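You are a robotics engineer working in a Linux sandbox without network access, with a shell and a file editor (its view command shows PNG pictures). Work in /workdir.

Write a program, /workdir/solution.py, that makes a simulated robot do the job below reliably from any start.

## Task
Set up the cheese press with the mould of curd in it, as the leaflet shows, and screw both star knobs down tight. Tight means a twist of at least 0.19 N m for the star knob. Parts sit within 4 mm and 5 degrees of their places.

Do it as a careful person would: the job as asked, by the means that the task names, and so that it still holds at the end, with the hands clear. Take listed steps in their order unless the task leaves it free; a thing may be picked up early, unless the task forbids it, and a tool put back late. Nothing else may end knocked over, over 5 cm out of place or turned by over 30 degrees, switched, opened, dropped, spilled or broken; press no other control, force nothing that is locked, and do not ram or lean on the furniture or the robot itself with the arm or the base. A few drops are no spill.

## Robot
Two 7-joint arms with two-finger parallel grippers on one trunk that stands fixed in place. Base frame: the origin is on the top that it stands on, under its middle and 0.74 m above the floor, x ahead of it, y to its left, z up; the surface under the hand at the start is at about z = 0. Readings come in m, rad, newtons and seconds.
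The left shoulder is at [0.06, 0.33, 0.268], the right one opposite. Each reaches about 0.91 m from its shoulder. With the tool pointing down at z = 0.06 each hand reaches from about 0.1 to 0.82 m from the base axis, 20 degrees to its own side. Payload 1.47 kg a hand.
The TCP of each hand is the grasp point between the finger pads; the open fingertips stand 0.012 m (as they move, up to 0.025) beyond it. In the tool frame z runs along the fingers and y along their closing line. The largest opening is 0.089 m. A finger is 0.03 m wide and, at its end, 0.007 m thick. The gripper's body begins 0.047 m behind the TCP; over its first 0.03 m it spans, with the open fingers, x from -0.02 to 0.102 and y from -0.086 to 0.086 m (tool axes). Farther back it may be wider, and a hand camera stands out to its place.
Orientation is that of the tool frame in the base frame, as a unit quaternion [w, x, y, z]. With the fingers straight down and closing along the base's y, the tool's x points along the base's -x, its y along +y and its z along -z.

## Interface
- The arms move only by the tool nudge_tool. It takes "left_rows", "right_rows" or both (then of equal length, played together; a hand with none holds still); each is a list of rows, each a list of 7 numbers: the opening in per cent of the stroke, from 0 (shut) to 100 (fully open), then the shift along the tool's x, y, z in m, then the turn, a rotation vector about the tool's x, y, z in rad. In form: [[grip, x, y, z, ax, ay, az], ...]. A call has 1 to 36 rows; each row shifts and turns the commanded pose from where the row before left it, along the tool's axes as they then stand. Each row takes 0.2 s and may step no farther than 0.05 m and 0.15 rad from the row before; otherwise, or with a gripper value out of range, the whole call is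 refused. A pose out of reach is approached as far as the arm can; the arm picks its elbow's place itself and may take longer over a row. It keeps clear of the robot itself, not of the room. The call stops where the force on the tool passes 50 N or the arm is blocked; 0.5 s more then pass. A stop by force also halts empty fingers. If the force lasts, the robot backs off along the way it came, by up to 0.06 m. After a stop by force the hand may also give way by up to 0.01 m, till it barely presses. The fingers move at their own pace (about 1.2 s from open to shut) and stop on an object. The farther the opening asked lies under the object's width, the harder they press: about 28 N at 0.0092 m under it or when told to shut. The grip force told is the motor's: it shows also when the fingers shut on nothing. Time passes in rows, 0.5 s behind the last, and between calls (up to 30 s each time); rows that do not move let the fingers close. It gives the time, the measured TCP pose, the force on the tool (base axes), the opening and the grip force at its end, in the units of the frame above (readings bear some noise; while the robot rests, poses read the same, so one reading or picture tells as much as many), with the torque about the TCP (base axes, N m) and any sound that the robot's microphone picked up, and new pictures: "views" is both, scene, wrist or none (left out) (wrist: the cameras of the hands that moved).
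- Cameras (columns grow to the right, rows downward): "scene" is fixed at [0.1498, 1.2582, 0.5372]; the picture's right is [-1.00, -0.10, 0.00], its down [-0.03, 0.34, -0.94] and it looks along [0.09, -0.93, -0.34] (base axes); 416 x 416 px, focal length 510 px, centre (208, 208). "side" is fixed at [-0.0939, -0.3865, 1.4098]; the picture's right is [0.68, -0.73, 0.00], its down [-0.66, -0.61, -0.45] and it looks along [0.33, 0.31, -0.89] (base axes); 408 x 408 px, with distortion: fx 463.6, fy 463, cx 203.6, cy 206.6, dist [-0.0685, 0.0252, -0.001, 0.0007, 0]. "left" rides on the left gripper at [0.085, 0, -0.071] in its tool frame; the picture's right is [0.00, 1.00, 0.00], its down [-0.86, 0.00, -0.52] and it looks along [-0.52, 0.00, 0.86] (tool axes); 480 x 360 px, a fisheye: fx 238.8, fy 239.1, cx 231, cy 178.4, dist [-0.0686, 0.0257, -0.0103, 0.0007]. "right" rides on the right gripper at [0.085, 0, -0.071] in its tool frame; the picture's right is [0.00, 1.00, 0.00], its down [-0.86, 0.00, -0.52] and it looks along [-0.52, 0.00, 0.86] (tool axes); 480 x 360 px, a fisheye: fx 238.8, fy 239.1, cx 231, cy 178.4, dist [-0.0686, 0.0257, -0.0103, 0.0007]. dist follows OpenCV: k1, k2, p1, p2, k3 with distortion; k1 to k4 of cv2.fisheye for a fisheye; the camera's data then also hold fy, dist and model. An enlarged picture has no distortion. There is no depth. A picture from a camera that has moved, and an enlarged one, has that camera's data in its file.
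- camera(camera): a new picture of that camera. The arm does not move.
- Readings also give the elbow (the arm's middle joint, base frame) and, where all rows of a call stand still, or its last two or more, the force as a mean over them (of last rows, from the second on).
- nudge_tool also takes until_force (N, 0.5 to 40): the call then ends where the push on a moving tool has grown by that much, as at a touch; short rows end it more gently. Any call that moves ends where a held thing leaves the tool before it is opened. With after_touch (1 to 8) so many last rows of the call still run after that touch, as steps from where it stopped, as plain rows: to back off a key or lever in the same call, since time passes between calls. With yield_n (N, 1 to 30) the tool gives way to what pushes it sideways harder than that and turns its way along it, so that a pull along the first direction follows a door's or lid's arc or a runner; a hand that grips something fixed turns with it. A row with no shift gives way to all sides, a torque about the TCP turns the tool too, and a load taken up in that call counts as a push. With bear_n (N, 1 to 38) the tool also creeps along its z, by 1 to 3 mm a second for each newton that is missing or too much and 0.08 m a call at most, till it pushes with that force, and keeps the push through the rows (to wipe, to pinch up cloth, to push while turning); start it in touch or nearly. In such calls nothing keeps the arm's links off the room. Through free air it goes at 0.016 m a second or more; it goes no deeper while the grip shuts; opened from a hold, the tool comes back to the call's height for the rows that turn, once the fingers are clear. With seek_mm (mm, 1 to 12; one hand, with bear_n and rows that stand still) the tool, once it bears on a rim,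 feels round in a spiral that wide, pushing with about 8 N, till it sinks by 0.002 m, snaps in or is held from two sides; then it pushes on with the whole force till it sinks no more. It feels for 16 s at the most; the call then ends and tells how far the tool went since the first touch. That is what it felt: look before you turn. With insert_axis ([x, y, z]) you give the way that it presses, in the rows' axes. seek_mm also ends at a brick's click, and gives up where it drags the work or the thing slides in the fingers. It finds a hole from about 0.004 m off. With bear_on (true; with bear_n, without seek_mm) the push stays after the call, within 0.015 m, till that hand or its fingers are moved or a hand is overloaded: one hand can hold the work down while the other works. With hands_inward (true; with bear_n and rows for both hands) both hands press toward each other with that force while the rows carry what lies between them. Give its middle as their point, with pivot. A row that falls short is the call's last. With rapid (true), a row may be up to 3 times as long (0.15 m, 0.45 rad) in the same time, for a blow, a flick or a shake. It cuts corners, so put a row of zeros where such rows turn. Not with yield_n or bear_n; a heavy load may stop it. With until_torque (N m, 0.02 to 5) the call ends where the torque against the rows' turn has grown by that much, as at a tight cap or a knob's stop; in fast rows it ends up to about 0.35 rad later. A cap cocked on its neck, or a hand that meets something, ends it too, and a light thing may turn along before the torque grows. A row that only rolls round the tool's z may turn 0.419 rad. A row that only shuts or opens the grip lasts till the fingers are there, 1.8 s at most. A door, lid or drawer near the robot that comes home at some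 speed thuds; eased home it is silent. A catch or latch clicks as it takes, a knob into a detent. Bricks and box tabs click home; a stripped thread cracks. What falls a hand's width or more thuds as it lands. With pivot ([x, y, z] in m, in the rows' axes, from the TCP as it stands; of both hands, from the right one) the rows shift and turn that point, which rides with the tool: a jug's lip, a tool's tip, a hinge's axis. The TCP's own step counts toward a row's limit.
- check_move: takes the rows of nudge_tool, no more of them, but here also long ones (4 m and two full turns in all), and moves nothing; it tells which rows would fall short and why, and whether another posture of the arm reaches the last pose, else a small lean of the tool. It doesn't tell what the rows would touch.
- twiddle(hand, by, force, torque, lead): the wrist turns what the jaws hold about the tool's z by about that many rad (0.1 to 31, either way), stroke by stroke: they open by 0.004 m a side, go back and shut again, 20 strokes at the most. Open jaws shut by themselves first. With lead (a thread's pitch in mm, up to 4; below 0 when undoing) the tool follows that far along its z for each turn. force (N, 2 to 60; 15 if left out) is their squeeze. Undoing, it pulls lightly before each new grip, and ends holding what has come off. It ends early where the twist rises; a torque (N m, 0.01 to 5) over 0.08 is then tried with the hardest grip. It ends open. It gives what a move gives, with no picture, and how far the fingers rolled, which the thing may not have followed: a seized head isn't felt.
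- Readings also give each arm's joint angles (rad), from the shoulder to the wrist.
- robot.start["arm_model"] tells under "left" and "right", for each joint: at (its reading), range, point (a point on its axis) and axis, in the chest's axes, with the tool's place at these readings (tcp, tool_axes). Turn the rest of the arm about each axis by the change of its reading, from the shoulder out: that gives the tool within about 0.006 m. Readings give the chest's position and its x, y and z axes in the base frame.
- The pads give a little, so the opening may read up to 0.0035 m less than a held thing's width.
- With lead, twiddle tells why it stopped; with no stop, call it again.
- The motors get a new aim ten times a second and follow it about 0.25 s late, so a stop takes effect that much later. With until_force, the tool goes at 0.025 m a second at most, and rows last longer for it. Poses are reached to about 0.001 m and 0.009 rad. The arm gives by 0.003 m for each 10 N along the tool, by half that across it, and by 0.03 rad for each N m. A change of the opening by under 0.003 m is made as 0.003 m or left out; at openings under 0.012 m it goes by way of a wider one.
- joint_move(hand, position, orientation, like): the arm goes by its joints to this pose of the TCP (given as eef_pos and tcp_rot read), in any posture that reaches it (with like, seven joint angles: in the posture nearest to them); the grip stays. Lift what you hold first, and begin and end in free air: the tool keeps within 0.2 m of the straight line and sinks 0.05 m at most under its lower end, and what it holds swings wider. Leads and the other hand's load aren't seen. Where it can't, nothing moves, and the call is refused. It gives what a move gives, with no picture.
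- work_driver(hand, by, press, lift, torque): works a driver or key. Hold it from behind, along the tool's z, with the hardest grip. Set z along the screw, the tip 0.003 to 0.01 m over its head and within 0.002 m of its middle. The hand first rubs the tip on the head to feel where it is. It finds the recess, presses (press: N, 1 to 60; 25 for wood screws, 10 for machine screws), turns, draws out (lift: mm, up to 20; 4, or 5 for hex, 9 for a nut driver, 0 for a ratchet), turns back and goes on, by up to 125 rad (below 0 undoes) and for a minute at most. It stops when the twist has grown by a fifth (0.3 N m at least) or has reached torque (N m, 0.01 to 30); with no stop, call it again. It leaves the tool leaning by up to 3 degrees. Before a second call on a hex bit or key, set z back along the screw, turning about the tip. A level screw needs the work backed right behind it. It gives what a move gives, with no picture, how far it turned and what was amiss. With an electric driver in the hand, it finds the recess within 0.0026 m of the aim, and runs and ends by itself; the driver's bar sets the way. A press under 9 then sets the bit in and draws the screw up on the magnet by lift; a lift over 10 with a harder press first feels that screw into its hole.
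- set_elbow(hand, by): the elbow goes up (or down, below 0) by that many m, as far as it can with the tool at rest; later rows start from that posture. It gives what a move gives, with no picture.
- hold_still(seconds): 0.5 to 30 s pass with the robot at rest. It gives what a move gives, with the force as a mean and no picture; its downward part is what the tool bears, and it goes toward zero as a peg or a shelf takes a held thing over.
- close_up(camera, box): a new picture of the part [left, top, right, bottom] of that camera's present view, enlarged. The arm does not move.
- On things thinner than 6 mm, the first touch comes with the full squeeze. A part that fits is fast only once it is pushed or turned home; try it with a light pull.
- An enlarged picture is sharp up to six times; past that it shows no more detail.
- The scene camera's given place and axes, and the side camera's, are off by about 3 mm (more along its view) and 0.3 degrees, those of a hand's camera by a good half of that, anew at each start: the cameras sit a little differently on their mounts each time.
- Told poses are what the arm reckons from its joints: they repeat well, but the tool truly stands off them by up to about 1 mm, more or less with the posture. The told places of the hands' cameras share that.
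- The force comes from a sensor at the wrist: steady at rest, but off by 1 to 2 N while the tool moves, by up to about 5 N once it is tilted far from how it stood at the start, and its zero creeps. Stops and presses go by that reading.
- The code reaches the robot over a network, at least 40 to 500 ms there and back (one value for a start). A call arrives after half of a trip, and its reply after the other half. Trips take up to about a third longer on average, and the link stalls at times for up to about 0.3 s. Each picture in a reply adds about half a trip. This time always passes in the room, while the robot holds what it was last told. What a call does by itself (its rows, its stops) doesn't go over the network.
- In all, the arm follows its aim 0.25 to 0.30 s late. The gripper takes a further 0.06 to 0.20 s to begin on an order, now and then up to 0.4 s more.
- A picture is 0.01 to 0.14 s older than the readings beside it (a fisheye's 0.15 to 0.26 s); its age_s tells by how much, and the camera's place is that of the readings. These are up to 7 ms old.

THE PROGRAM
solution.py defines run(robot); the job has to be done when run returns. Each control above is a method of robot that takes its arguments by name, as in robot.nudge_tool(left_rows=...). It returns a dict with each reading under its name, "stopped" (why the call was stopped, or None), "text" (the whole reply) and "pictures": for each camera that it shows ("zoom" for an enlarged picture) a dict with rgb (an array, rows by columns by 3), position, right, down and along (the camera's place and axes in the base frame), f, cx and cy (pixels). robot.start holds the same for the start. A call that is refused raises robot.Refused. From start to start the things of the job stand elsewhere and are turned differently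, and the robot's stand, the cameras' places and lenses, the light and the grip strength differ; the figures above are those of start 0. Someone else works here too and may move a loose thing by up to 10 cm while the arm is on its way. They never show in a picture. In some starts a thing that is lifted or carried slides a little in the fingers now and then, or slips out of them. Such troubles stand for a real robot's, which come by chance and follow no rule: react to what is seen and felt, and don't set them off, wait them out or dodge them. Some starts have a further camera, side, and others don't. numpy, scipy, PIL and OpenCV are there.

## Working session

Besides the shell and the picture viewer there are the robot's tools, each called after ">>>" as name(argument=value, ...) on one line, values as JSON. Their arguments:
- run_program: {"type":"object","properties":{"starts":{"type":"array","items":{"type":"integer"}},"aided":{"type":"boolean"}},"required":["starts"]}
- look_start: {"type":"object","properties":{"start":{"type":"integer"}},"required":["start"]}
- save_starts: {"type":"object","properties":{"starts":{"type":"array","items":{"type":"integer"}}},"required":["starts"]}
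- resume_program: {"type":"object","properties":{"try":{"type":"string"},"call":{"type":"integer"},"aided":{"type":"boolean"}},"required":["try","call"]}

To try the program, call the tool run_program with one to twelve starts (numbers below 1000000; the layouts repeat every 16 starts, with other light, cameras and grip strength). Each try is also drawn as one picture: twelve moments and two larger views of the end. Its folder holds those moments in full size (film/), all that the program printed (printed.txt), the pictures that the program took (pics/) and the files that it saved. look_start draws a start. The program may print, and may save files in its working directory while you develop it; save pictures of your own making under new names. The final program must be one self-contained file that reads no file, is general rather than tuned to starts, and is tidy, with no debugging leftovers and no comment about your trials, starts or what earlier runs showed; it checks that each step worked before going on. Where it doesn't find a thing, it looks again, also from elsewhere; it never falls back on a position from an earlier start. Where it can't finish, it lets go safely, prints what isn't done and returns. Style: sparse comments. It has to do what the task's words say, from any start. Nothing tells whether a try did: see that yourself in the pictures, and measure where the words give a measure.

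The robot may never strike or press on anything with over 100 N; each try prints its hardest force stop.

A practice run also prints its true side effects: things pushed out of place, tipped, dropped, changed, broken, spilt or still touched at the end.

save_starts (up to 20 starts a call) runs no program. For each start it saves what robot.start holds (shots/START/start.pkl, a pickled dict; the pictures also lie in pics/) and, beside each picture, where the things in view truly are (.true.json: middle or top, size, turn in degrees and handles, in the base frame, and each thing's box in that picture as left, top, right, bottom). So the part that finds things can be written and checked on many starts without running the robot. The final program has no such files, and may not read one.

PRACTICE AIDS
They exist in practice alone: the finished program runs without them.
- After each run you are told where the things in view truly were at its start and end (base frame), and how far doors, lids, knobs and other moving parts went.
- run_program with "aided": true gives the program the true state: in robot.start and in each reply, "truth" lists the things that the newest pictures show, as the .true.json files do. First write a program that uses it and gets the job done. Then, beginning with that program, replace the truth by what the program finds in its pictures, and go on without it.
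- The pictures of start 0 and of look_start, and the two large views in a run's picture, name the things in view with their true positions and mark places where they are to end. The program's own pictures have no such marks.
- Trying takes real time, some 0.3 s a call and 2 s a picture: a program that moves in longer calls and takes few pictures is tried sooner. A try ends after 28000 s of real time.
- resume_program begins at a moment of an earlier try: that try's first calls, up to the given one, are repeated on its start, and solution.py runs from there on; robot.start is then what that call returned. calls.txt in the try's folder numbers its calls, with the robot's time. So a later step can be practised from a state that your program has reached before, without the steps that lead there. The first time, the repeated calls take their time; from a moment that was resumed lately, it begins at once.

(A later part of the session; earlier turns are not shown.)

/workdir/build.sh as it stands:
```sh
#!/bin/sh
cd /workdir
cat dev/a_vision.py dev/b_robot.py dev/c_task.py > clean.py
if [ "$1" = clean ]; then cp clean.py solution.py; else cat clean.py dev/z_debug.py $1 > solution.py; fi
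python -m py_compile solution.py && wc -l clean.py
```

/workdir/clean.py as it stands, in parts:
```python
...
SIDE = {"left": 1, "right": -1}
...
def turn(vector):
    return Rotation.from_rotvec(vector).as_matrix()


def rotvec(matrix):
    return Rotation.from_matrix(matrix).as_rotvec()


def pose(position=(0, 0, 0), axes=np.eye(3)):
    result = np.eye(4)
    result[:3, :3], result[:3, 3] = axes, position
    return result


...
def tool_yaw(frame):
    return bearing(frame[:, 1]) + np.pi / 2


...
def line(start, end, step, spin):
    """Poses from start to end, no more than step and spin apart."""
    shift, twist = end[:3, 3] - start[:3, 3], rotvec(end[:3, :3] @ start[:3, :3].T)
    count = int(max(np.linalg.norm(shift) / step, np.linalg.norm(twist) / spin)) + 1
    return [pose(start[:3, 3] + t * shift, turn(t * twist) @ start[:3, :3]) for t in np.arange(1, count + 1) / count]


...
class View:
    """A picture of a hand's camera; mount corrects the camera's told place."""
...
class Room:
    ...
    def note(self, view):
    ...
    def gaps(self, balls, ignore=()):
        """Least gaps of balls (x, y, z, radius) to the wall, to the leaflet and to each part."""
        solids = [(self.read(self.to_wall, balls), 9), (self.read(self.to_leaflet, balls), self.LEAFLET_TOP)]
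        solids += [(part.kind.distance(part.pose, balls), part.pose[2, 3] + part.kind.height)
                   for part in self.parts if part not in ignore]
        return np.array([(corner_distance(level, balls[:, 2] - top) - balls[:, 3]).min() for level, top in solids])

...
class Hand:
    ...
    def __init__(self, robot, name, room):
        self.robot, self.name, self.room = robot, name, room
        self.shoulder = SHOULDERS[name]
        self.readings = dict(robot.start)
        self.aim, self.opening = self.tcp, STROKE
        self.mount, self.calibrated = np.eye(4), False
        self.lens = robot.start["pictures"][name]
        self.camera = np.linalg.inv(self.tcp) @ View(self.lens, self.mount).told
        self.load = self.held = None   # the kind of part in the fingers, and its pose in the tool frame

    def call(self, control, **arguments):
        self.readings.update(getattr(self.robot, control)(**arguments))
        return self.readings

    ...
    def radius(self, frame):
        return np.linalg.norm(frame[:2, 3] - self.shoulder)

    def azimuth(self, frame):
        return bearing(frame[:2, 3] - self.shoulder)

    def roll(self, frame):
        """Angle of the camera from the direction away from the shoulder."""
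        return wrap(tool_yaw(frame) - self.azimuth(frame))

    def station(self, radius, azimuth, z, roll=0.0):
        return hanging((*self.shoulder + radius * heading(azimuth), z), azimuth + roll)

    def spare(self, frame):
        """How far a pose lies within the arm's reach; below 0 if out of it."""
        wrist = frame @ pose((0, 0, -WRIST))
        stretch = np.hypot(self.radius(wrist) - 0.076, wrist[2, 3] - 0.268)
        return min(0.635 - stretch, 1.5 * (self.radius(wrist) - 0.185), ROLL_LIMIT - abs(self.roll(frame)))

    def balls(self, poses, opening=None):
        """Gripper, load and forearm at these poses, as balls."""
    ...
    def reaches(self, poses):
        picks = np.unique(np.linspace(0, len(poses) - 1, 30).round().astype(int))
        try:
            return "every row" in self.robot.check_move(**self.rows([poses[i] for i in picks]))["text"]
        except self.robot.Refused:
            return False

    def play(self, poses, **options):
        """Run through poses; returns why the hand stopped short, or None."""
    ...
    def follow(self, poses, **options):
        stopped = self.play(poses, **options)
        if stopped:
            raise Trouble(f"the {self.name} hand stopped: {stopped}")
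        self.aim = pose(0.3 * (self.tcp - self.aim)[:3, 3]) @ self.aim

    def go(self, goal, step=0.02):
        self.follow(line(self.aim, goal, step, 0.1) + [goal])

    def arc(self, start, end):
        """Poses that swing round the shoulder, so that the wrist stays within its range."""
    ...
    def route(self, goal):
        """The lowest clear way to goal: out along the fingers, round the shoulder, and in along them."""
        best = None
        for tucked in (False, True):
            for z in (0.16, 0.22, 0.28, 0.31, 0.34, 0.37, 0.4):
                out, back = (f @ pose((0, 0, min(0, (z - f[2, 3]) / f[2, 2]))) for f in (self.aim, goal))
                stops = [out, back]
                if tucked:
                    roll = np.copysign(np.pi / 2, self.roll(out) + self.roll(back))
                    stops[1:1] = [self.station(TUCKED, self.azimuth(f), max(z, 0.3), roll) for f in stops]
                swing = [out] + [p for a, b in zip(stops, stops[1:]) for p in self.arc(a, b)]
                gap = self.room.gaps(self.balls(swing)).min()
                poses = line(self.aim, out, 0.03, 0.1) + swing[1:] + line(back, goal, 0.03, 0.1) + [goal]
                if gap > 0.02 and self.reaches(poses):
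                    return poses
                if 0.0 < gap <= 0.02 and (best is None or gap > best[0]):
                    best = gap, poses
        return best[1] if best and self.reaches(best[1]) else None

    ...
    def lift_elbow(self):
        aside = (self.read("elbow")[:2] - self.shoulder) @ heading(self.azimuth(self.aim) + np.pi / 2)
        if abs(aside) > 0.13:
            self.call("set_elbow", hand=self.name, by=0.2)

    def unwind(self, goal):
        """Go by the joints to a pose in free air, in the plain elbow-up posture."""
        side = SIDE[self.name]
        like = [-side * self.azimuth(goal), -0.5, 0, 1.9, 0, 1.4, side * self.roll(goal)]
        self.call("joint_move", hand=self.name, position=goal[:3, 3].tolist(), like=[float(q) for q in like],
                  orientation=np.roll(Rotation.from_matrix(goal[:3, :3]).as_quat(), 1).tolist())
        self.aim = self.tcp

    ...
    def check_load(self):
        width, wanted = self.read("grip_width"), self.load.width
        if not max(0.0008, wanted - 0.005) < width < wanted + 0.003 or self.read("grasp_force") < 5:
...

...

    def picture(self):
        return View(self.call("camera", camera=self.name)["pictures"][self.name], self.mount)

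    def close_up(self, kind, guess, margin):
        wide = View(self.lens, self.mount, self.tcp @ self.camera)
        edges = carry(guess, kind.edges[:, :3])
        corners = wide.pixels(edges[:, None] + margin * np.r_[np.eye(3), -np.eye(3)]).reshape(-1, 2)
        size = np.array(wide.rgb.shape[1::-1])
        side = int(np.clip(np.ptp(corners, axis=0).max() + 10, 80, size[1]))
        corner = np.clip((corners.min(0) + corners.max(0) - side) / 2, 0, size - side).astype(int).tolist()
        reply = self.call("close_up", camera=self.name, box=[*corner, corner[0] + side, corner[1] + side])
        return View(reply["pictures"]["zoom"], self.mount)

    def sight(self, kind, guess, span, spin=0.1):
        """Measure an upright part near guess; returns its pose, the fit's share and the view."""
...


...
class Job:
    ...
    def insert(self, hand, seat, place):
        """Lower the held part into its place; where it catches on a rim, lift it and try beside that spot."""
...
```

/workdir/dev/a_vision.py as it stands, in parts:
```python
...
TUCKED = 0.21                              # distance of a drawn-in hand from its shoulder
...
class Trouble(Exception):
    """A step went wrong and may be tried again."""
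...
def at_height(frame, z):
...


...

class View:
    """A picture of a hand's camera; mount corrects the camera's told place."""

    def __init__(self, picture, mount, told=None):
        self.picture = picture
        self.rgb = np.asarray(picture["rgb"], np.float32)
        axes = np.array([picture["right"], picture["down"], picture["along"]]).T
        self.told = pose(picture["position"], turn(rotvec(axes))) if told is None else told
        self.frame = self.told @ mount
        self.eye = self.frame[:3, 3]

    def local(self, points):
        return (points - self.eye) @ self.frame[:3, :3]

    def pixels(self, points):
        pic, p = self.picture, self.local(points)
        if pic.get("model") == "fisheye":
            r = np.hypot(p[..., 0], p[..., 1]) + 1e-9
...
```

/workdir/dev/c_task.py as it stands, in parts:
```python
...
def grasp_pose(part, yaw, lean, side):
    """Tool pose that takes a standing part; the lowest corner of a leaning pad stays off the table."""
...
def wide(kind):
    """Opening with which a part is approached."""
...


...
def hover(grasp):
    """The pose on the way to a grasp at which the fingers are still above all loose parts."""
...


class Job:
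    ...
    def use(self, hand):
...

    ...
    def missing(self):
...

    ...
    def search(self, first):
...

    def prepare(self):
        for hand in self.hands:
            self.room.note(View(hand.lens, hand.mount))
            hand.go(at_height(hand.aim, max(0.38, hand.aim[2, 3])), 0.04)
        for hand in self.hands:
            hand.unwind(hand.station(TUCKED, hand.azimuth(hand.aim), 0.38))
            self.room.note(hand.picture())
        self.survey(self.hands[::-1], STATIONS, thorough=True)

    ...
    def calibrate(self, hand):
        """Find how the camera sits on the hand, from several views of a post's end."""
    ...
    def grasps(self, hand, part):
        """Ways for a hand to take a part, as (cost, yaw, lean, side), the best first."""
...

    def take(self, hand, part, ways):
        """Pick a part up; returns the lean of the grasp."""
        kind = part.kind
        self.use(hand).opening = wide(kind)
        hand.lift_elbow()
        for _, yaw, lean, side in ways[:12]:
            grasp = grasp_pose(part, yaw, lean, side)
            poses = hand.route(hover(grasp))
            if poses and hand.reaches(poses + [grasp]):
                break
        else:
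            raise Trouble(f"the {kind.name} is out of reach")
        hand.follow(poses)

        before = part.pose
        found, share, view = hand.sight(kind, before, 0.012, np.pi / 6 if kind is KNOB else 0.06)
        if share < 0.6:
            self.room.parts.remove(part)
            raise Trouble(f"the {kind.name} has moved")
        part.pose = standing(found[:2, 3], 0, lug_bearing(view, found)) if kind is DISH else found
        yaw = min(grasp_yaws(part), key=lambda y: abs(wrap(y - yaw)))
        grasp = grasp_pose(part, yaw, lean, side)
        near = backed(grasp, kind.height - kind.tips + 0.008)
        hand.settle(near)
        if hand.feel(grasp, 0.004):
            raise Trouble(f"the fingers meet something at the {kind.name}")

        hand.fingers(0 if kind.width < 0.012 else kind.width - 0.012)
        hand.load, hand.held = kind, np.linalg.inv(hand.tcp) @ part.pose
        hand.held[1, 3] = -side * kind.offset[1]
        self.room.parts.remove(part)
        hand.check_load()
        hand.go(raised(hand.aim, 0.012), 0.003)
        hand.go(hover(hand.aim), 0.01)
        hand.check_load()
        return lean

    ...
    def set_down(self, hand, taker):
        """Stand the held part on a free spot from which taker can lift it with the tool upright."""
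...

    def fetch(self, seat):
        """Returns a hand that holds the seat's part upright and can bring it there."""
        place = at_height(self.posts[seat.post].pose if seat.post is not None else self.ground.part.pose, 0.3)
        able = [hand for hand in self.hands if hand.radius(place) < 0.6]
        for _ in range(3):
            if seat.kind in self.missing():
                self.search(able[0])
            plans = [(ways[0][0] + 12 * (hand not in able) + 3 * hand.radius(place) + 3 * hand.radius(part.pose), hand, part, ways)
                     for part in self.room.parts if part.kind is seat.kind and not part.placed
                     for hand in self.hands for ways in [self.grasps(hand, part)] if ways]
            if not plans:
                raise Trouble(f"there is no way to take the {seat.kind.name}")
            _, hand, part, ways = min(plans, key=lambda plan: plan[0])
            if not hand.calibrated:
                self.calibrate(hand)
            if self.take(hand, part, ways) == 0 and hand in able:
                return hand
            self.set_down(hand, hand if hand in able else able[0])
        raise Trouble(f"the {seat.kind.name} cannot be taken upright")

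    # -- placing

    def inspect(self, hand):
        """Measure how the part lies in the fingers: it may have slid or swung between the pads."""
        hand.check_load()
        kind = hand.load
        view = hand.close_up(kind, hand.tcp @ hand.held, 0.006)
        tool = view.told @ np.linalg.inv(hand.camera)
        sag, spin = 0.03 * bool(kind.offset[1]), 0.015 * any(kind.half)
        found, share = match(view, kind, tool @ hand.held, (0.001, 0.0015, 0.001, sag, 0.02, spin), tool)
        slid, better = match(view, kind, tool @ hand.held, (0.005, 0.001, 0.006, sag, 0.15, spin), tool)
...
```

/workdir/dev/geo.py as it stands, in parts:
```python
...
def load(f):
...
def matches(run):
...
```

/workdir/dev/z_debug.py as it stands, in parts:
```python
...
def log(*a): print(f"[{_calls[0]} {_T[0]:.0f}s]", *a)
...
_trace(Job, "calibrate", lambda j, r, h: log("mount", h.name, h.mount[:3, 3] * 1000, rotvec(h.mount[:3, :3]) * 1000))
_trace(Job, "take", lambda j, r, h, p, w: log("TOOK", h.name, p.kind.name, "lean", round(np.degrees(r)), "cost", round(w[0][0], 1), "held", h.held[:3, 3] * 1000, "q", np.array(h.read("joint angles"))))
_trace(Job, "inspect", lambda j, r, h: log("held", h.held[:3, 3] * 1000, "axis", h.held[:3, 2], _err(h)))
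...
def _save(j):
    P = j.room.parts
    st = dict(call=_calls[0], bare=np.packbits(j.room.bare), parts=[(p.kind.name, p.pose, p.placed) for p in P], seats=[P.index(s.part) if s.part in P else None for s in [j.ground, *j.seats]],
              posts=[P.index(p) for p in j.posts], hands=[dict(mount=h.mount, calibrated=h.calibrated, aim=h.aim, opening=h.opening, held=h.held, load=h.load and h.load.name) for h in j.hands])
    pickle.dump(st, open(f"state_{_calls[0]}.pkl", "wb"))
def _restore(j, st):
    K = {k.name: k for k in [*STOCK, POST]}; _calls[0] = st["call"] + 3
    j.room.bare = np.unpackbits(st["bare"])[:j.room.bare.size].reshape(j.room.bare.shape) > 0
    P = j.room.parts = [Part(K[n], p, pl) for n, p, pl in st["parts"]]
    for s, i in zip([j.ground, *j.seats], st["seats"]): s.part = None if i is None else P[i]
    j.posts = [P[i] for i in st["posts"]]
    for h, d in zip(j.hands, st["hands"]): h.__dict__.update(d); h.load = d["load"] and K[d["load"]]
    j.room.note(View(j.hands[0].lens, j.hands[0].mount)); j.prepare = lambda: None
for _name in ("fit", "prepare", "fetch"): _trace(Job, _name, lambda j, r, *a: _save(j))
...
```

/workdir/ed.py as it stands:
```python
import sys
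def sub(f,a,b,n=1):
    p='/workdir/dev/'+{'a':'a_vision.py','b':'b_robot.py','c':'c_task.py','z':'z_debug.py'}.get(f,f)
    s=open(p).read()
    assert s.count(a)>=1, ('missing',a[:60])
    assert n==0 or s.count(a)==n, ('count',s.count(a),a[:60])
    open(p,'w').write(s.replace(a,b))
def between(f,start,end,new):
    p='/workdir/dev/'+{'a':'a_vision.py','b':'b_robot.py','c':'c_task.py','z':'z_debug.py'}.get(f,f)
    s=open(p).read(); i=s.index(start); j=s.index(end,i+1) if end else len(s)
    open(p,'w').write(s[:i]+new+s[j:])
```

View /workdir/m.png

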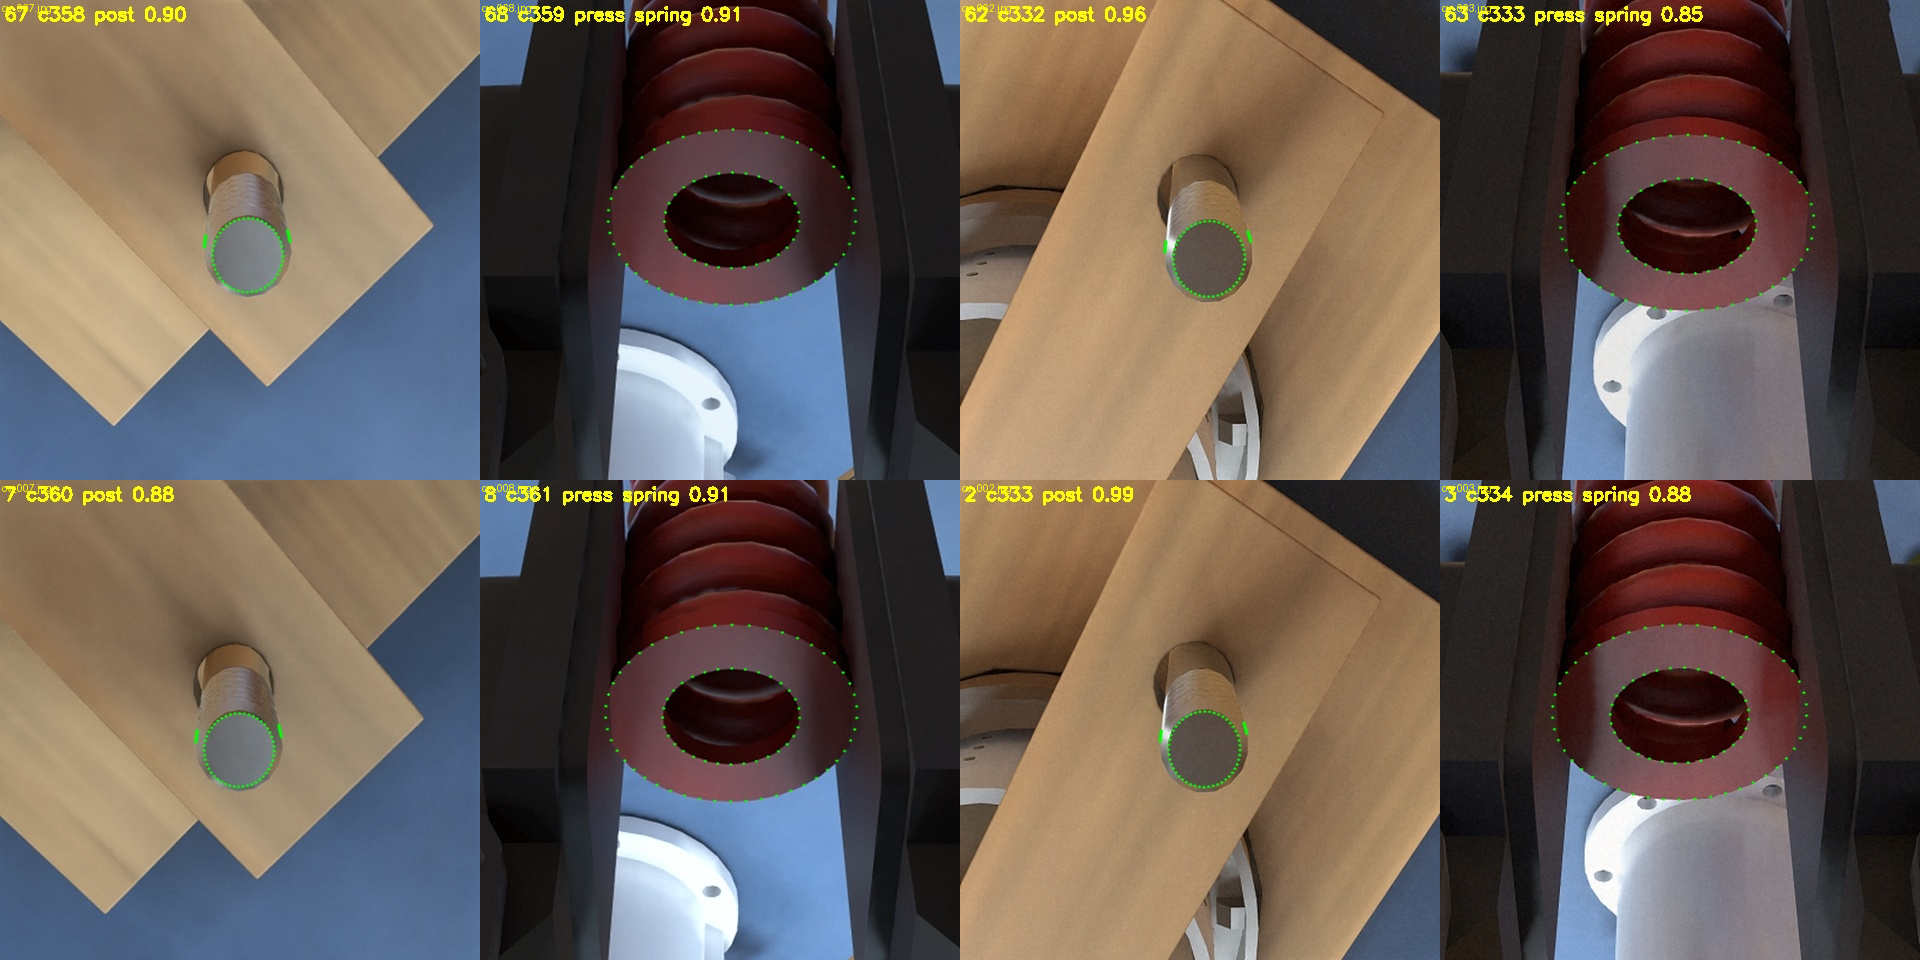

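```bash
cd /workdir && ls runs/016_start3/pics | head -8; cat runs/016_start3/pics/$(ls runs/016_start3/pics | grep json | head -1); echo; cat runs/016_start3/pics/$(ls runs/016_start3/pics | grep zoom | grep json | head -1); echo; python - <<'E'
import pickle,sys
sys.path.insert(0,'/workdir')
from clean import *
np.set_printoptions(precision=3,suppress=True,linewidth=200)
for n in (3,19,35):
    s=pickle.load(open(f'/workdir/shots/{n}/start.pkl','rb'))
    for h in SIDE:
        t=pose(s[h+'_eef_pos'],Rotation.from_quat(np.roll(s[h+'_tcp_rot'],-1)).as_matrix())
        c=np.linalg.inv(t)@View(s['pictures'][h],np.eye(4)).told
        print(n,h,s[h+'_eef_pos'],s[h+'_tcp_rot'],c[:3,3]*1000,rotvec(c[:3,:3])*1000)
for r,ns in (('015_start3',(59,63,68,73)),('016_start3',(3,8,13))):
    M=pickle.load(open(f'/workdir/runs/{r}/matches.pkl','rb'))
    for m in M:
        if m['n'] in ns:
            c=np.linalg.inv(m['tool'])@m['told']; print(r,m['n'],c[:3,3]*1000,rotvec(c[:3,:3])*1000, (np.linalg.inv(m['told'])@m['found']@[0,0,0.036,1])*1000)
E
```

```text
362_zoom.json
362_zoom.png
364_left.json
364_left.png
365_right.json
365_right.png
369_zoom.json
369_zoom.png
{"position": [0.5224, -0.1338, 0.3178], "right": [-0.1463, -0.9893, -0.0009], "down": [-0.8455, 0.1246, 0.5193], "along": [-0.5135, 0.0767, -0.8547], "f": 349.0, "cx": 239.8, "cy": 263.0, "age_s": 0.256}
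{"position": [0.5224, -0.1338, 0.3178], "right": [-0.1463, -0.9893, -0.0009], "down": [-0.8455, 0.1246, 0.5193], "along": [-0.5135, 0.0767, -0.8547], "f": 349.0, "cx": 239.8, "cy": 263.0, "age_s": 0.256}
3 left [0.4471, 0.1187, 0.2584] [0.0, 0.0, 1.0, 0.0] [ 85.5   0.5 -70.3] [-424.392 -425.47  1528.595]
3 right [0.3568, -0.1609, 0.3514] [0.0, 0.0, 1.0, -0.001] [ 85.3     0.26  -69.901] [-425.916 -424.493 1528.407]
19 left [0.422, 0.1902, 0.2833] [0.0, -0.001, 1.0, 0.0] [ 84.501  -0.331 -70.2  ] [-424.441 -425.291 1531.643]
19 right [0.3696, -0.1322, 0.3279] [0.0, 0.0, 1.0, 0.0] [ 84.7  -0.2 -69.8] [-423.672 -424.48  1530.875]
35 left [0.4176, 0.2004, 0.3131] [0.001, -0.003, 1.0, -0.002] [ 85.054   1.03  -70.174] [-427.837 -425.867 1530.768]
35 right [0.3388, -0.1964, 0.3483] [0.0, -0.001, 1.0, 0.0] [ 85.099   0.57  -69.4  ] [-427.86  -427.156 1530.729]
015_start3 59 [ 85.3     0.26  -69.901] [-425.916 -424.493 1528.407] [  -0.267   68.999  114.017 1000.   ]
015_start3 63 [ 85.3     0.26  -69.901] [-425.916 -424.493 1528.407] [  -0.086   35.863  107.217 1000.   ]
015_start3 68 [ 85.5   0.5 -70.3] [-424.392 -425.47  1528.595] [   0.241   34.418  107.356 1000.   ]
015_start3 73 [ 85.3     0.26  -69.901] [-425.916 -424.493 1528.407] [  -0.045   41.885   95.744 1000.   ]
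016_start3 3 [ 84.731  -0.295 -70.081] [-427.033 -425.821 1529.262] [   0.015   35.537  105.97  1000.   ]
016_start3 8 [ 84.303  -0.092 -70.4  ] [-427.384 -426.127 1528.059] [   0.161   34.452  106.341 1000.   ]
016_start3 13 [ 84.731  -0.295 -70.081] [-427.033 -425.821 1529.262] [  -0.175   40.905   95.486 1000.   ]
```

```bash
cd /workdir && python - <<'E'
import pickle,sys
sys.path.insert(0,'/workdir')
from clean import *
np.set_printoptions(precision=3,suppress=True,linewidth=200)
R=[]
for n in range(48):
    s=pickle.load(open(f'/workdir/shots/{n}/start.pkl','rb'))
    for h in SIDE:
        t=pose(s[h+'_eef_pos'],Rotation.from_quat(np.roll(s[h+'_tcp_rot'],-1)).as_matrix())
        c=np.linalg.inv(t)@View(s['pictures'][h],np.eye(4)).told
        R.append(np.r_[c[:3,3]*1000,rotvec(c[:3,:3])*1000, np.array(s['pictures'][h]['right'])*1000])
R=np.array(R); print(R.mean(0),R.std(0)); print(R[:20])
E
cat > dev/x2.py <<'E'
def _run(self):
    h = self.hands[1]
    base = h.aim.copy()
    true_aim = h.aim.copy()
    for k in range(14):
        goal = base @ pose((0.01 * np.cos(k), 0.01 * np.sin(k), -0.01 * (k % 3)))
        h.play(line(h.aim, goal, 0.01, 0.1) + [goal] * 2)
        a = h.tcp
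        v = h.picture()
        b = h.tcp
        c = np.linalg.inv(b) @ v.told
        print(k, "tcp-aim", (a - goal)[:3, 3] * 1000, (b - goal)[:3, 3] * 1000, "cam-aim", (np.linalg.inv(goal) @ v.told)[:3, 3] * 1000, "cam-tcp", c[:3, 3] * 1000, "rot tcp", rotvec(b[:3,:3] @ goal[:3,:3].T) * 1000, "rot cam", rotvec((np.linalg.inv(goal) @ v.told)[:3, :3]) * 1000)
Job.run = _run
E
./build.sh dev/x2.py
```

```text
[  84.959    0.042  -69.886 -425.919 -425.545 1528.801   -0.174 1000.       0.148] [0.566 0.603 0.256 1.132 1.205 1.055 1.768 0.    1.203]
[[  84.8      1.2    -69.9   -425.218 -425.566 1528.614    0.1   1000.      -0.2  ]
 [  84.999    0.67   -69.7   -424.772 -426.354 1529.688   -0.7   1000.      -0.7  ]
 [  85.763   -0.928  -69.772 -426.708 -425.251 1529.298   -1.5   1000.       1.1  ]
 [  85.639   -0.1    -69.629 -427.339 -427.263 1528.246   -0.    1000.       0.1  ]
 [  84.299   -0.769  -70.2   -427.684 -427.831 1527.858    1.8   1000.      -0.2  ]
 [  84.599   -0.369  -69.6   -426.337 -428.37  1527.659    1.8   1000.      -1.3  ]
 [  85.5      0.5    -70.3   -424.392 -425.47  1528.595    0.1   1000.      -0.7  ]
 [  85.3      0.26   -69.901 -425.916 -424.493 1528.407   -0.5   1000.      -1.2  ]
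 [  85.601   -0.529  -70.1   -424.656 -425.757 1528.453   -2.    1000.      -0.7  ]
 [  85.639   -0.4    -69.629 -425.835 -426.164 1527.061   -1.3   1000.      -0.6  ]
 [  85.762    0.868  -70.07  -426.214 -424.825 1529.318    2.5   1000.       3.1  ]
 [  85.5      0.4    -69.5   -427.045 -423.85  1531.872    2.6   1000.       2.8  ]
 [  84.4     -1.     -70.1   -425.623 -426.005 1527.259   -1.2   1000.      -0.6  ]
 [  84.7     -0.8    -69.3   -426.732 -425.981 1527.52    -1.    1000.       0.2  ]
 [  86.2     -0.2    -69.9   -427.577 -424.21  1526.774   -2.2   1000.       1.6  ]
 [  85.8      0.04   -69.8   -426.756 -425.422 1527.817   -0.9   1000.       2.6  ]
 [  85.2      0.7    -70.1   -426.992 -424.006 1529.284    0.1   1000.       2.   ]
 [  84.759    0.541  -70.369 -426.206 -423.838 1529.821    0.7   1000.       3.7  ]
 [  85.561    0.729  -70.171 -426.12  -425.67  1527.875    1.3   1000.       0.1  ]
 [  85.159    0.73   -70.072 -425.813 -425.012 1528.636   -2.1   1000.      -1.5  ]]
1062 clean.py
```

>>> run_program(starts=[3])

```text
start 3: the program ran to its end; ended at 29 s after 28 calls; force stops 0; side effects: none; picture: runs/017_start3/film.png
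truly, at the start (base frame, m): press base middle [0.407, -0.117, 0.111], turned 172.0 degrees; whey dish middle [0.4, 0.185, 0.012], turned 132.0 degrees; curd mould middle [0.387, -0.448, 0.037], turned -104.0 degrees; follower disc middle [0.147, 0.103, 0.019], turned -4.0 degrees; pusher block middle [0.19, -0.429, 0.032], turned 33.0 degrees; press bar middle [0.228, -0.1, 0.009], turned -90.0 degrees; press spring middle [0.294, 0.323, 0.018], turned 47.0 degrees; thrust washer middle [0.244, -0.344, 0.005], turned -33.0 degrees; press spring middle [0.271, 0.112, 0.018], turned -84.0 degrees; thrust washer middle [0.558, -0.265, 0.005], turned 0.0 degrees; star knob middle [0.171, -0.177, 0.014], turned 5.0 degrees; star knob middle [0.285, -0.27, 0.014], turned 149.0 degrees; leaflet middle [0.633, 0.225, 0.133], turned -83.0 degrees
truly, at the end (base frame, m): press base middle [0.407, -0.117, 0.111], turned 172.0 degrees; whey dish middle [0.4, 0.185, 0.012], turned 132.0 degrees; curd mould middle [0.387, -0.448, 0.037], turned -104.0 degrees; follower disc middle [0.147, 0.103, 0.019], turned -4.0 degrees; pusher block middle [0.19, -0.429, 0.032], turned 33.0 degrees; press bar middle [0.228, -0.1, 0.009], turned -90.0 degrees; press spring middle [0.294, 0.323, 0.018], turned 47.0 degrees; thrust washer middle [0.244, -0.344, 0.005], turned -33.0 degrees; press spring middle [0.271, 0.112, 0.018], turned -84.0 degrees; thrust washer middle [0.558, -0.265, 0.005], turned 0.0 degrees; star knob middle [0.171, -0.177, 0.014], turned 5.0 degrees; star knob middle [0.285, -0.27, 0.014], turned 149.0 degrees; leaflet middle [0.633, 0.225, 0.133], turned -83.0 degrees
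0 tcp-aim [ 0.  -0.3 -0.4] [ 0.  -0.3 -0.4] cam-aim [ 85.5     -0.1388 -69.3999] cam-tcp [ 85.5      0.1604 -69.8005] rot tcp [0. 0. 0.] rot cam [-425
1 tcp-aim [-0.297   0.0653  0.0168] [-0.297   0.0653  0.0168] cam-aim [ 85.497    0.1255 -69.9172] cam-tcp [ 85.2      0.0602 -69.9003] rot tcp [0. 0.
2 tcp-aim [ 0.3385 -0.133  -0.3818] [ 0.3385 -0.133  -0.3818] cam-aim [ 85.3615   0.0278 -69.6184] cam-tcp [ 85.7      0.16   -70.0005] rot tcp [0. 0.
3 tcp-aim [ 0.5001 -0.3112 -0.3972] [ 0.5001 -0.3112 -0.3972] cam-aim [ 84.8999  -0.1502 -69.5027] cam-tcp [ 85.4      0.1602 -69.9005] rot tcp [0. 0.
4 tcp-aim [ 0.0636 -0.052  -0.3151] [ 0.0636 -0.052  -0.3151] cam-aim [ 85.5364   0.309  -69.4856] cam-tcp [ 85.6   0.5 -69.8] rot tcp [2. 0. 0.] rot 
5 tcp-aim [-0.0634 -0.3508 -0.2191] [-0.0634 -0.3508 -0.2191] cam-aim [ 85.4634  -0.1901 -69.6806] cam-tcp [ 85.4   0.3 -69.9] rot tcp [2. 0. 0.] rot 
6 tcp-aim [-0.6983 -0.5059 -0.5056] [-0.6983 -0.5059 -0.5056] cam-aim [ 85.9983  -0.345  -69.5939] cam-tcp [ 85.3      0.1598 -70.1005] rot tcp [0. 0.
7 tcp-aim [ 0.039   0.1101 -0.1868] [ 0.039   0.1101 -0.1868] cam-aim [ 85.461    0.1707 -69.7136] cam-tcp [ 85.5      0.0602 -69.9003] rot tcp [0. 0.
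8 tcp-aim [-0.255   0.0664 -0.0802] [-0.255   0.0664 -0.0802] cam-aim [ 85.655    0.327  -69.7206] cam-tcp [ 85.4      0.2604 -69.8007] rot tcp [0. 0.
9 tcp-aim [ 0.1887 -0.4212 -0.4918] [ 0.1887 -0.4212 -0.4918] cam-aim [ 85.2113  -0.0596 -69.2083] cam-tcp [ 85.4      0.3606 -69.7009] rot tcp [0. 0.
10 tcp-aim [ 0.2093 -0.0798 -0.7109] [ 0.2093 -0.0798 -0.7109] cam-aim [ 85.1907   0.3816 -69.29  ] cam-tcp [ 85.4      0.46   -70.0011] rot tcp [0. 0
11 tcp-aim [ 0.5443 -0.3401 -0.72  ] [ 0.5443 -0.3401 -0.72  ] cam-aim [ 84.9557  -0.0783 -69.08  ] cam-tcp [ 85.5      0.2604 -69.8007] rot tcp [0. 0
12 tcp-aim [ 0.0385 -0.7343 -0.7107] [ 0.0385 -0.7343 -0.7107] cam-aim [ 85.2615  -0.3727 -69.1887] cam-tcp [ 85.3   0.5 -69.9] rot tcp [2. 0. 0.] rot
13 tcp-aim [ 0.4745 -0.3217 -0.5916] [ 0.4745 -0.3217 -0.5916] cam-aim [ 85.0255  -0.1603 -69.3082] cam-tcp [ 85.5      0.1602 -69.9005] rot tcp [0. 0
```

```bash
cd /workdir && cat > dev/x2.py <<'E'
def _run(self):
    D = []
    for h in self.hands[::-1]:
        s = SIDE[h.name]
        h.go(at_height(h.aim, 0.38), 0.04)
        h.unwind(h.station(TUCKED, h.azimuth(h.aim), 0.38))
    for h in self.hands[::-1]:
        s = SIDE[h.name]
        for r, a, z, roll in [(0.25, 0, 0.38, 0), (0.25, 0, 0.38, 2.3), (0.25, 0, 0.38, -2.3), (0.45, -0.3, 0.36, -2.3), (0.45, -0.3, 0.36, 0), (0.45, -0.3, 0.36, 2.3), (0.3, -0.9, 0.33, 1.2), (0.3, -0.9, 0.33, -1.2), (0.55, -0.5, 0.33, -1), (0.3, 0.8, 0.36, 0.5), (0.22, 1.2, 0.36, 0)]:
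            goal = h.station(r, s * a, z, roll)
            h.play(h.arc(h.aim, goal) + [goal] * 2)
            v = h.picture()
            D.append((h.name, h.tcp, v.told, h.aim))
    pickle.dump(D, open("D.pkl", "wb"))
Job.run = _run
E
./build.sh dev/x2.py
```

```text
1062 clean.py
```

>>> run_program(starts=[3])

```text
start 3: the program ran to its end; ended at 112 s after 48 calls; force stops 0; side effects: none; picture: runs/018_start3/film.png
truly, at the start (base frame, m): press base middle [0.407, -0.117, 0.111], turned 172.0 degrees; whey dish middle [0.4, 0.185, 0.012], turned 132.0 degrees; curd mould middle [0.387, -0.448, 0.037], turned -104.0 degrees; follower disc middle [0.147, 0.103, 0.019], turned -4.0 degrees; pusher block middle [0.19, -0.429, 0.032], turned 33.0 degrees; press bar middle [0.228, -0.1, 0.009], turned -90.0 degrees; press spring middle [0.294, 0.323, 0.018], turned 47.0 degrees; thrust washer middle [0.244, -0.344, 0.005], turned -33.0 degrees; press spring middle [0.271, 0.112, 0.018], turned -84.0 degrees; thrust washer middle [0.558, -0.265, 0.005], turned 0.0 degrees; star knob middle [0.171, -0.177, 0.014], turned 5.0 degrees; star knob middle [0.285, -0.27, 0.014], turned 149.0 degrees; leaflet middle [0.633, 0.225, 0.133], turned -83.0 degrees
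truly, at the end (base frame, m): press base middle [0.407, -0.117, 0.111], turned 172.0 degrees; whey dish middle [0.4, 0.185, 0.012], turned 132.0 degrees; curd mould middle [0.387, -0.448, 0.037], turned -104.0 degrees; follower disc middle [0.147, 0.103, 0.019], turned -4.0 degrees; pusher block middle [0.19, -0.429, 0.032], turned 33.0 degrees; press bar middle [0.228, -0.1, 0.009], turned -90.0 degrees; press spring middle [0.294, 0.323, 0.018], turned 47.0 degrees; thrust washer middle [0.244, -0.344, 0.005], turned -33.0 degrees; press spring middle [0.271, 0.112, 0.018], turned -84.0 degrees; thrust washer middle [0.558, -0.265, 0.005], turned 0.0 degrees; star knob middle [0.171, -0.177, 0.014], turned 5.0 degrees; star knob middle [0.285, -0.27, 0.014], turned 149.0 degrees
```

```bash
cd /workdir && python - <<'E'
import pickle,sys
sys.path.insert(0,'/workdir')
from clean import *
np.set_printoptions(precision=2,suppress=True,linewidth=200)
D=pickle.load(open('runs/018_start3/D.pkl','rb'))
C=pose((0.085,0,-0.070),turn(np.array([-425.7,-425.7,1528.8])/1000))
for n,t,c,a in D:
    e=t@C
    print(n,t[:3,3],round(np.degrees(tool_yaw(t))),'cam-tcp base',(c-e)[:3,3]*1000,'rot base',rotvec(c[:3,:3]@e[:3,:3].T)*1000,'| tcp-aim',(t-a)[:3,3]*1000, rotvec(t[:3,:3]@a[:3,:3].T)*1000)
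E
```

```text
right [ 0.31 -0.33  0.38] 0 cam-tcp base [-0.44  0.32  0.27] rot base [0.34 0.28 2.44] | tcp-aim [-0.4 -0.1  0. ] [-6.  2. -4.]
right [ 0.31 -0.33  0.38] 132 cam-tcp base [-0.23  0.31  0.11] rot base [-0.49  1.99  1.14] | tcp-aim [-0.2  0.4  0.8] [-1.63 -3.65 -3.39]
right [ 0.31 -0.33  0.38] 228 cam-tcp base [-0.2   0.54  0.01] rot base [-1.97  0.5   0.04] | tcp-aim [-0.6  0.1  0.4] [ 1.01  2.64 -5.55]
right [ 0.49 -0.2   0.36] 245 cam-tcp base [-0.66 -0.04 -0.18] rot base [ 0.43  0.44 -1.79] | tcp-aim [ 0.2   0.02 -0.3 ] [-3.37 -2.16 -2.76]
right [ 0.49 -0.2   0.36] 17 cam-tcp base [-0.37  0.34 -0.2 ] rot base [-0.94  1.21  0.58] | tcp-aim [ 0.7  -0.58  0.  ] [ 0.    0.   -6.87]
right [ 0.49 -0.2   0.36] 149 cam-tcp base [-0.69  0.18 -0.01] rot base [-0.31  0.89 -0.23] | tcp-aim [ 0.5  -0.38  0.1 ] [ 2.46  1.39 -5.12]
right [ 0.25 -0.09  0.33] 120 cam-tcp base [-0.1   0.49 -0.1 ] rot base [-1.25  1.45 -0.05] | tcp-aim [ 1.12  0.1  -0.2 ] [ 0.    0.   -5.63]
right [ 0.25 -0.09  0.33] -17 cam-tcp base [-0.13  0.23  0.01] rot base [-0.39  2.62  1.47] | tcp-aim [ 0.72  0.8  -0.2 ] [-4.55 -3.36 -5.3 ]
right [ 0.54 -0.07  0.33] -29 cam-tcp base [-0.23  0.04 -0.16] rot base [-0.18  1.85  1.21] | tcp-aim [ 1.23 -1.18  0.1 ] [-0.49 -1.94 -3.05]
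right [ 0.27 -0.54  0.36] -17 cam-tcp base [0.19 0.17 0.05] rot base [ 0.83  1.69 -0.19] | tcp-aim [-2.31  0.81  2.1 ] [-3.96  0.6  -5.3 ]
right [ 0.14 -0.53  0.36] -69 cam-tcp base [-0.52  0.28  0.16] rot base [-1.45  0.42  0.85] | tcp-aim [-1.72  1.85  1.4 ] [-2.78 -0.52 -8.18]
left [0.31 0.33 0.38] 0 cam-tcp base [-0.8   0.25  0.3 ] rot base [ 0.77  1.65 -0.89] | tcp-aim [ 0.4 -0.1 -0.3] [-2.  0.  6.]
left [0.31 0.33 0.38] 132 cam-tcp base [-0.8   0.54  0.13] rot base [-0.63  1.81  0.18] | tcp-aim [ 0.6 -0.4 -0.5] [-2.64 -1.01 -1.56]
left [0.31 0.33 0.38] 228 cam-tcp base [-0.86  0.48  0.08] rot base [0.93 1.4  0.46] | tcp-aim [ 0.2 -0.5 -0.4] [-7.11  1.2   3.39]
left [0.49 0.2  0.36] 211 cam-tcp base [-0.94  0.04  0.31] rot base [ 1.01 -0.28 -0.3 ] | tcp-aim [-0.   -0.72  0.1 ] [-3.86 -1.07  1.26]
left [0.49 0.2  0.36] -17 cam-tcp base [-0.77  0.48  0.14] rot base [-1.23  2.29 -0.31] | tcp-aim [ 0.5  -0.52 -0.7 ] [-2.57 -3.65 -3.02]
left [0.49 0.2  0.36] 114 cam-tcp base [-0.75  0.44  0.09] rot base [-2.35  1.58 -0.35] | tcp-aim [ 0.5  -0.22 -0.4 ] [-1.68  1.08 -4.45]
left [0.25 0.1  0.33] 17 cam-tcp base [-0.55  0.28  0.24] rot base [-0.95  0.68  0.87] | tcp-aim [-0.28  0.4   0.  ] [-0.6   3.96 -2.91]
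left [0.25 0.09 0.33] 240 cam-tcp base [-0.81  0.23 -0.12] rot base [ 1.35 -0.2   1.36] | tcp-aim [ 0.32 -0.1   0.  ] [-6.71  7.68 -1.56]
left [0.54 0.07 0.33] -86 cam-tcp base [-0.75  0.31  0.6 ] rot base [-0.1   0.53  0.54] | tcp-aim [-0.37 -0.82  0.1 ] [ 0.   0.  -4.3]
left [0.27 0.54 0.36] 74 cam-tcp base [-0.5   0.6   0.24] rot base [-0.1   1.43 -0.25] | tcp-aim [ 0.09 -0.51 -1.1 ] [-4.4  -0.83 -0.2 ]
left [0.14 0.54 0.36] 69 cam-tcp base [-0.87  0.42  0.49] rot base [-1.36  1.23 -0.41] | tcp-aim [ 0.58 -0.05 -1.2 ] [-3.3  -2.26  0.97]
```

```bash
cd /workdir && python - <<'E'
from ed import *
sub('a','''class View:
    """A picture of a hand's camera; mount corrects the camera's told place."""

    def __init__(self, picture, mount, told=None):
        self.picture = picture
        self.rgb = np.asarray(picture["rgb"], np.float32)
        axes = np.array([picture["right"], picture["down"], picture["along"]]).T
        self.told = pose(picture["position"], turn(rotvec(axes))) if told is None else told
        self.frame = self.told @ mount
''','''def camera_pose(picture):
    return pose(picture["position"], turn(rotvec(np.array([picture["right"], picture["down"], picture["along"]]).T)))


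class View:
    """A picture of a hand's camera; mount corrects the camera's told pose."""

    def __init__(self, picture, told, mount):
        self.picture, self.told, self.frame = picture, told, told @ mount
        self.rgb = np.asarray(picture["rgb"], np.float32)
''')
sub('b','View(self.lens, self.mount).told','camera_pose(self.lens)')
sub('b','''    def picture(self):
        return View(self.call("camera", camera=self.name)["pictures"][self.name], self.mount)
''','''    def view(self, picture):
        """The camera is placed by the TCP's reading, so that sights and moves share one frame."""
        told = camera_pose(picture)
        told[:3, 3] += (self.tcp - told @ np.linalg.inv(self.camera))[:3, 3]
        return View(picture, told, self.mount)

    def picture(self):
        return self.view(self.call("camera", camera=self.name)["pictures"][self.name])
''')
sub('b','View(self.lens, self.mount, self.tcp @ self.camera)','View(self.lens, self.tcp @ self.camera, self.mount)')
sub('b','return View(reply["pictures"]["zoom"], self.mount)','return self.view(reply["pictures"]["zoom"])')
sub('c','self.room.note(View(hand.lens, hand.mount))','self.room.note(hand.view(hand.lens))')
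sub('z','j.room.note(View(j.hands[0].lens, j.hands[0].mount))','j.room.note(j.hands[0].view(j.hands[0].lens))')
sub('z','dict(mount=h.mount,','dict(mount=h.mount, camera=h.camera,')

sub('b','''                gap = self.room.gaps(self.balls(swing)).min()
''','''                if min(self.spare(p) for p in swing[1:]) < min(0, self.spare(self.aim), self.spare(goal)) - 0.01:
                    continue
                gap = self.room.gaps(self.balls(swing)).min()
''')
between('c','    def take(self','        before = part.pose','''    def reach_for(self, hand, part, ways):
        """Bring a hand over a part in the first of these ways that it can; returns that way, or None."""
        self.use(hand).opening = wide(part.kind)
        hand.lift_elbow()
        for _, *way in ways[:6]:
            grasp = grasp_pose(part, *way)
            poses = hand.route(hover(grasp))
            if poses and hand.reaches(poses + [grasp]):
                hand.follow(poses)
                return way
        return None

    def take(self, hand, part, yaw, lean, side):
        kind = part.kind
''')
sub('c','''        before = part.pose
        found, share, view = hand.sight(kind, before,''','''        found, share, view = hand.sight(kind, part.pose,''')
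sub('c','''        hand.check_load()
        return lean
''','''        hand.check_load()
''')
between('c','    def fetch(self','    # -- placing','''    def fetch(self, seat):
        """Returns a hand that holds the seat's part upright and can bring it there."""
        place = at_height(self.posts[seat.post].pose if seat.post is not None else self.ground.part.pose, 0.3)
        able = [hand for hand in self.hands if hand.radius(place) < 0.6]

        def cost(plan):
            hand, part, ways = plan
            return (ways[0][0] + 12 * (hand not in able) + 20 * (hand.radius(part.pose) > 0.62)
                    + 3 * hand.radius(place) + 3 * hand.radius(part.pose))

        for _ in range(3):
            if seat.kind in self.missing():
                self.search(able[0])
            plans = [(hand, part, self.grasps(hand, part)) for hand in self.hands
                     for part in self.room.parts if part.kind is seat.kind and not part.placed]
            for hand, part, ways in sorted((plan for plan in plans if plan[2]), key=cost):
                if not hand.calibrated:
                    self.calibrate(hand)
                way = self.reach_for(hand, part, ways)
                if way:
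                    break
            else:
                raise Trouble(f"the {seat.kind.name} is out of reach")
            self.take(hand, part, *way)
            if way[1] == 0 and hand in able:
                return hand
            self.set_down(hand, hand if hand in able else able[0])
        raise Trouble(f"the {seat.kind.name} cannot be taken upright")

''')
sub('z','''lambda j, r, h, p, w: log("TOOK", h.name, p.kind.name, "lean", round(np.degrees(r)), "cost", round(w[0][0], 1), "held"''','''lambda j, r, h, p, *w: log("TOOK", h.name, p.kind.name, "lean", round(np.degrees(w[1])), "held"''')
E
./build.sh
```

```text
1078 clean.py
```

>>> run_program(starts=[3])

```text
start 3: the program ran to its end; ended at 383 s after 229 calls; force stops 0; side effects: none; picture: runs/019_start3/film.png
truly, at the start (base frame, m): press base middle [0.407, -0.117, 0.111], turned 172.0 degrees; whey dish middle [0.4, 0.185, 0.012], turned 132.0 degrees; curd mould middle [0.387, -0.448, 0.037], turned -104.0 degrees; follower disc middle [0.147, 0.103, 0.019], turned -4.0 degrees; pusher block middle [0.19, -0.429, 0.032], turned 33.0 degrees; press bar middle [0.228, -0.1, 0.009], turned -90.0 degrees; press spring middle [0.294, 0.323, 0.018], turned 47.0 degrees; thrust washer middle [0.244, -0.344, 0.005], turned -33.0 degrees; press spring middle [0.271, 0.112, 0.018], turned -84.0 degrees; thrust washer middle [0.558, -0.265, 0.005], turned 0.0 degrees; star knob middle [0.171, -0.177, 0.014], turned 5.0 degrees; star knob middle [0.285, -0.27, 0.014], turned 149.0 degrees; leaflet middle [0.633, 0.225, 0.133], turned -83.0 degrees
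truly, at the end (base frame, m): press base middle [0.407, -0.117, 0.111], turned 172.0 degrees; whey dish middle [0.407, -0.118, 0.042], turned 173.0 degrees; curd mould middle [0.407, -0.117, 0.071], turned -82.0 degrees; follower disc middle [0.147, 0.102, 0.019], turned 0.0 degrees; pusher block middle [0.19, -0.429, 0.032], turned 33.0 degrees; press bar middle [0.228, -0.1, 0.009], turned -90.0 degrees; press spring middle [0.294, 0.323, 0.018], turned 47.0 degrees; thrust washer middle [0.244, -0.344, 0.005], turned -33.0 degrees; press spring middle [0.271, 0.112, 0.018], turned -84.0 degrees; thrust washer middle [0.558, -0.265, 0.005], turned 0.0 degrees; star knob middle [0.171, -0.177, 0.014], turned 5.0 degrees; star knob middle [0.285, -0.27, 0.014], turned 149.0 degrees
[229 383s] TROUBLE the left hand stopped: stopped in row 3 (left hand): the held thing left the tool; the commanded pose is now the measured one
<run_path>.Trouble: the left hand stopped: stopped in row 3 (left hand): the held thing left the tool; the commanded pose is now the measured one
```

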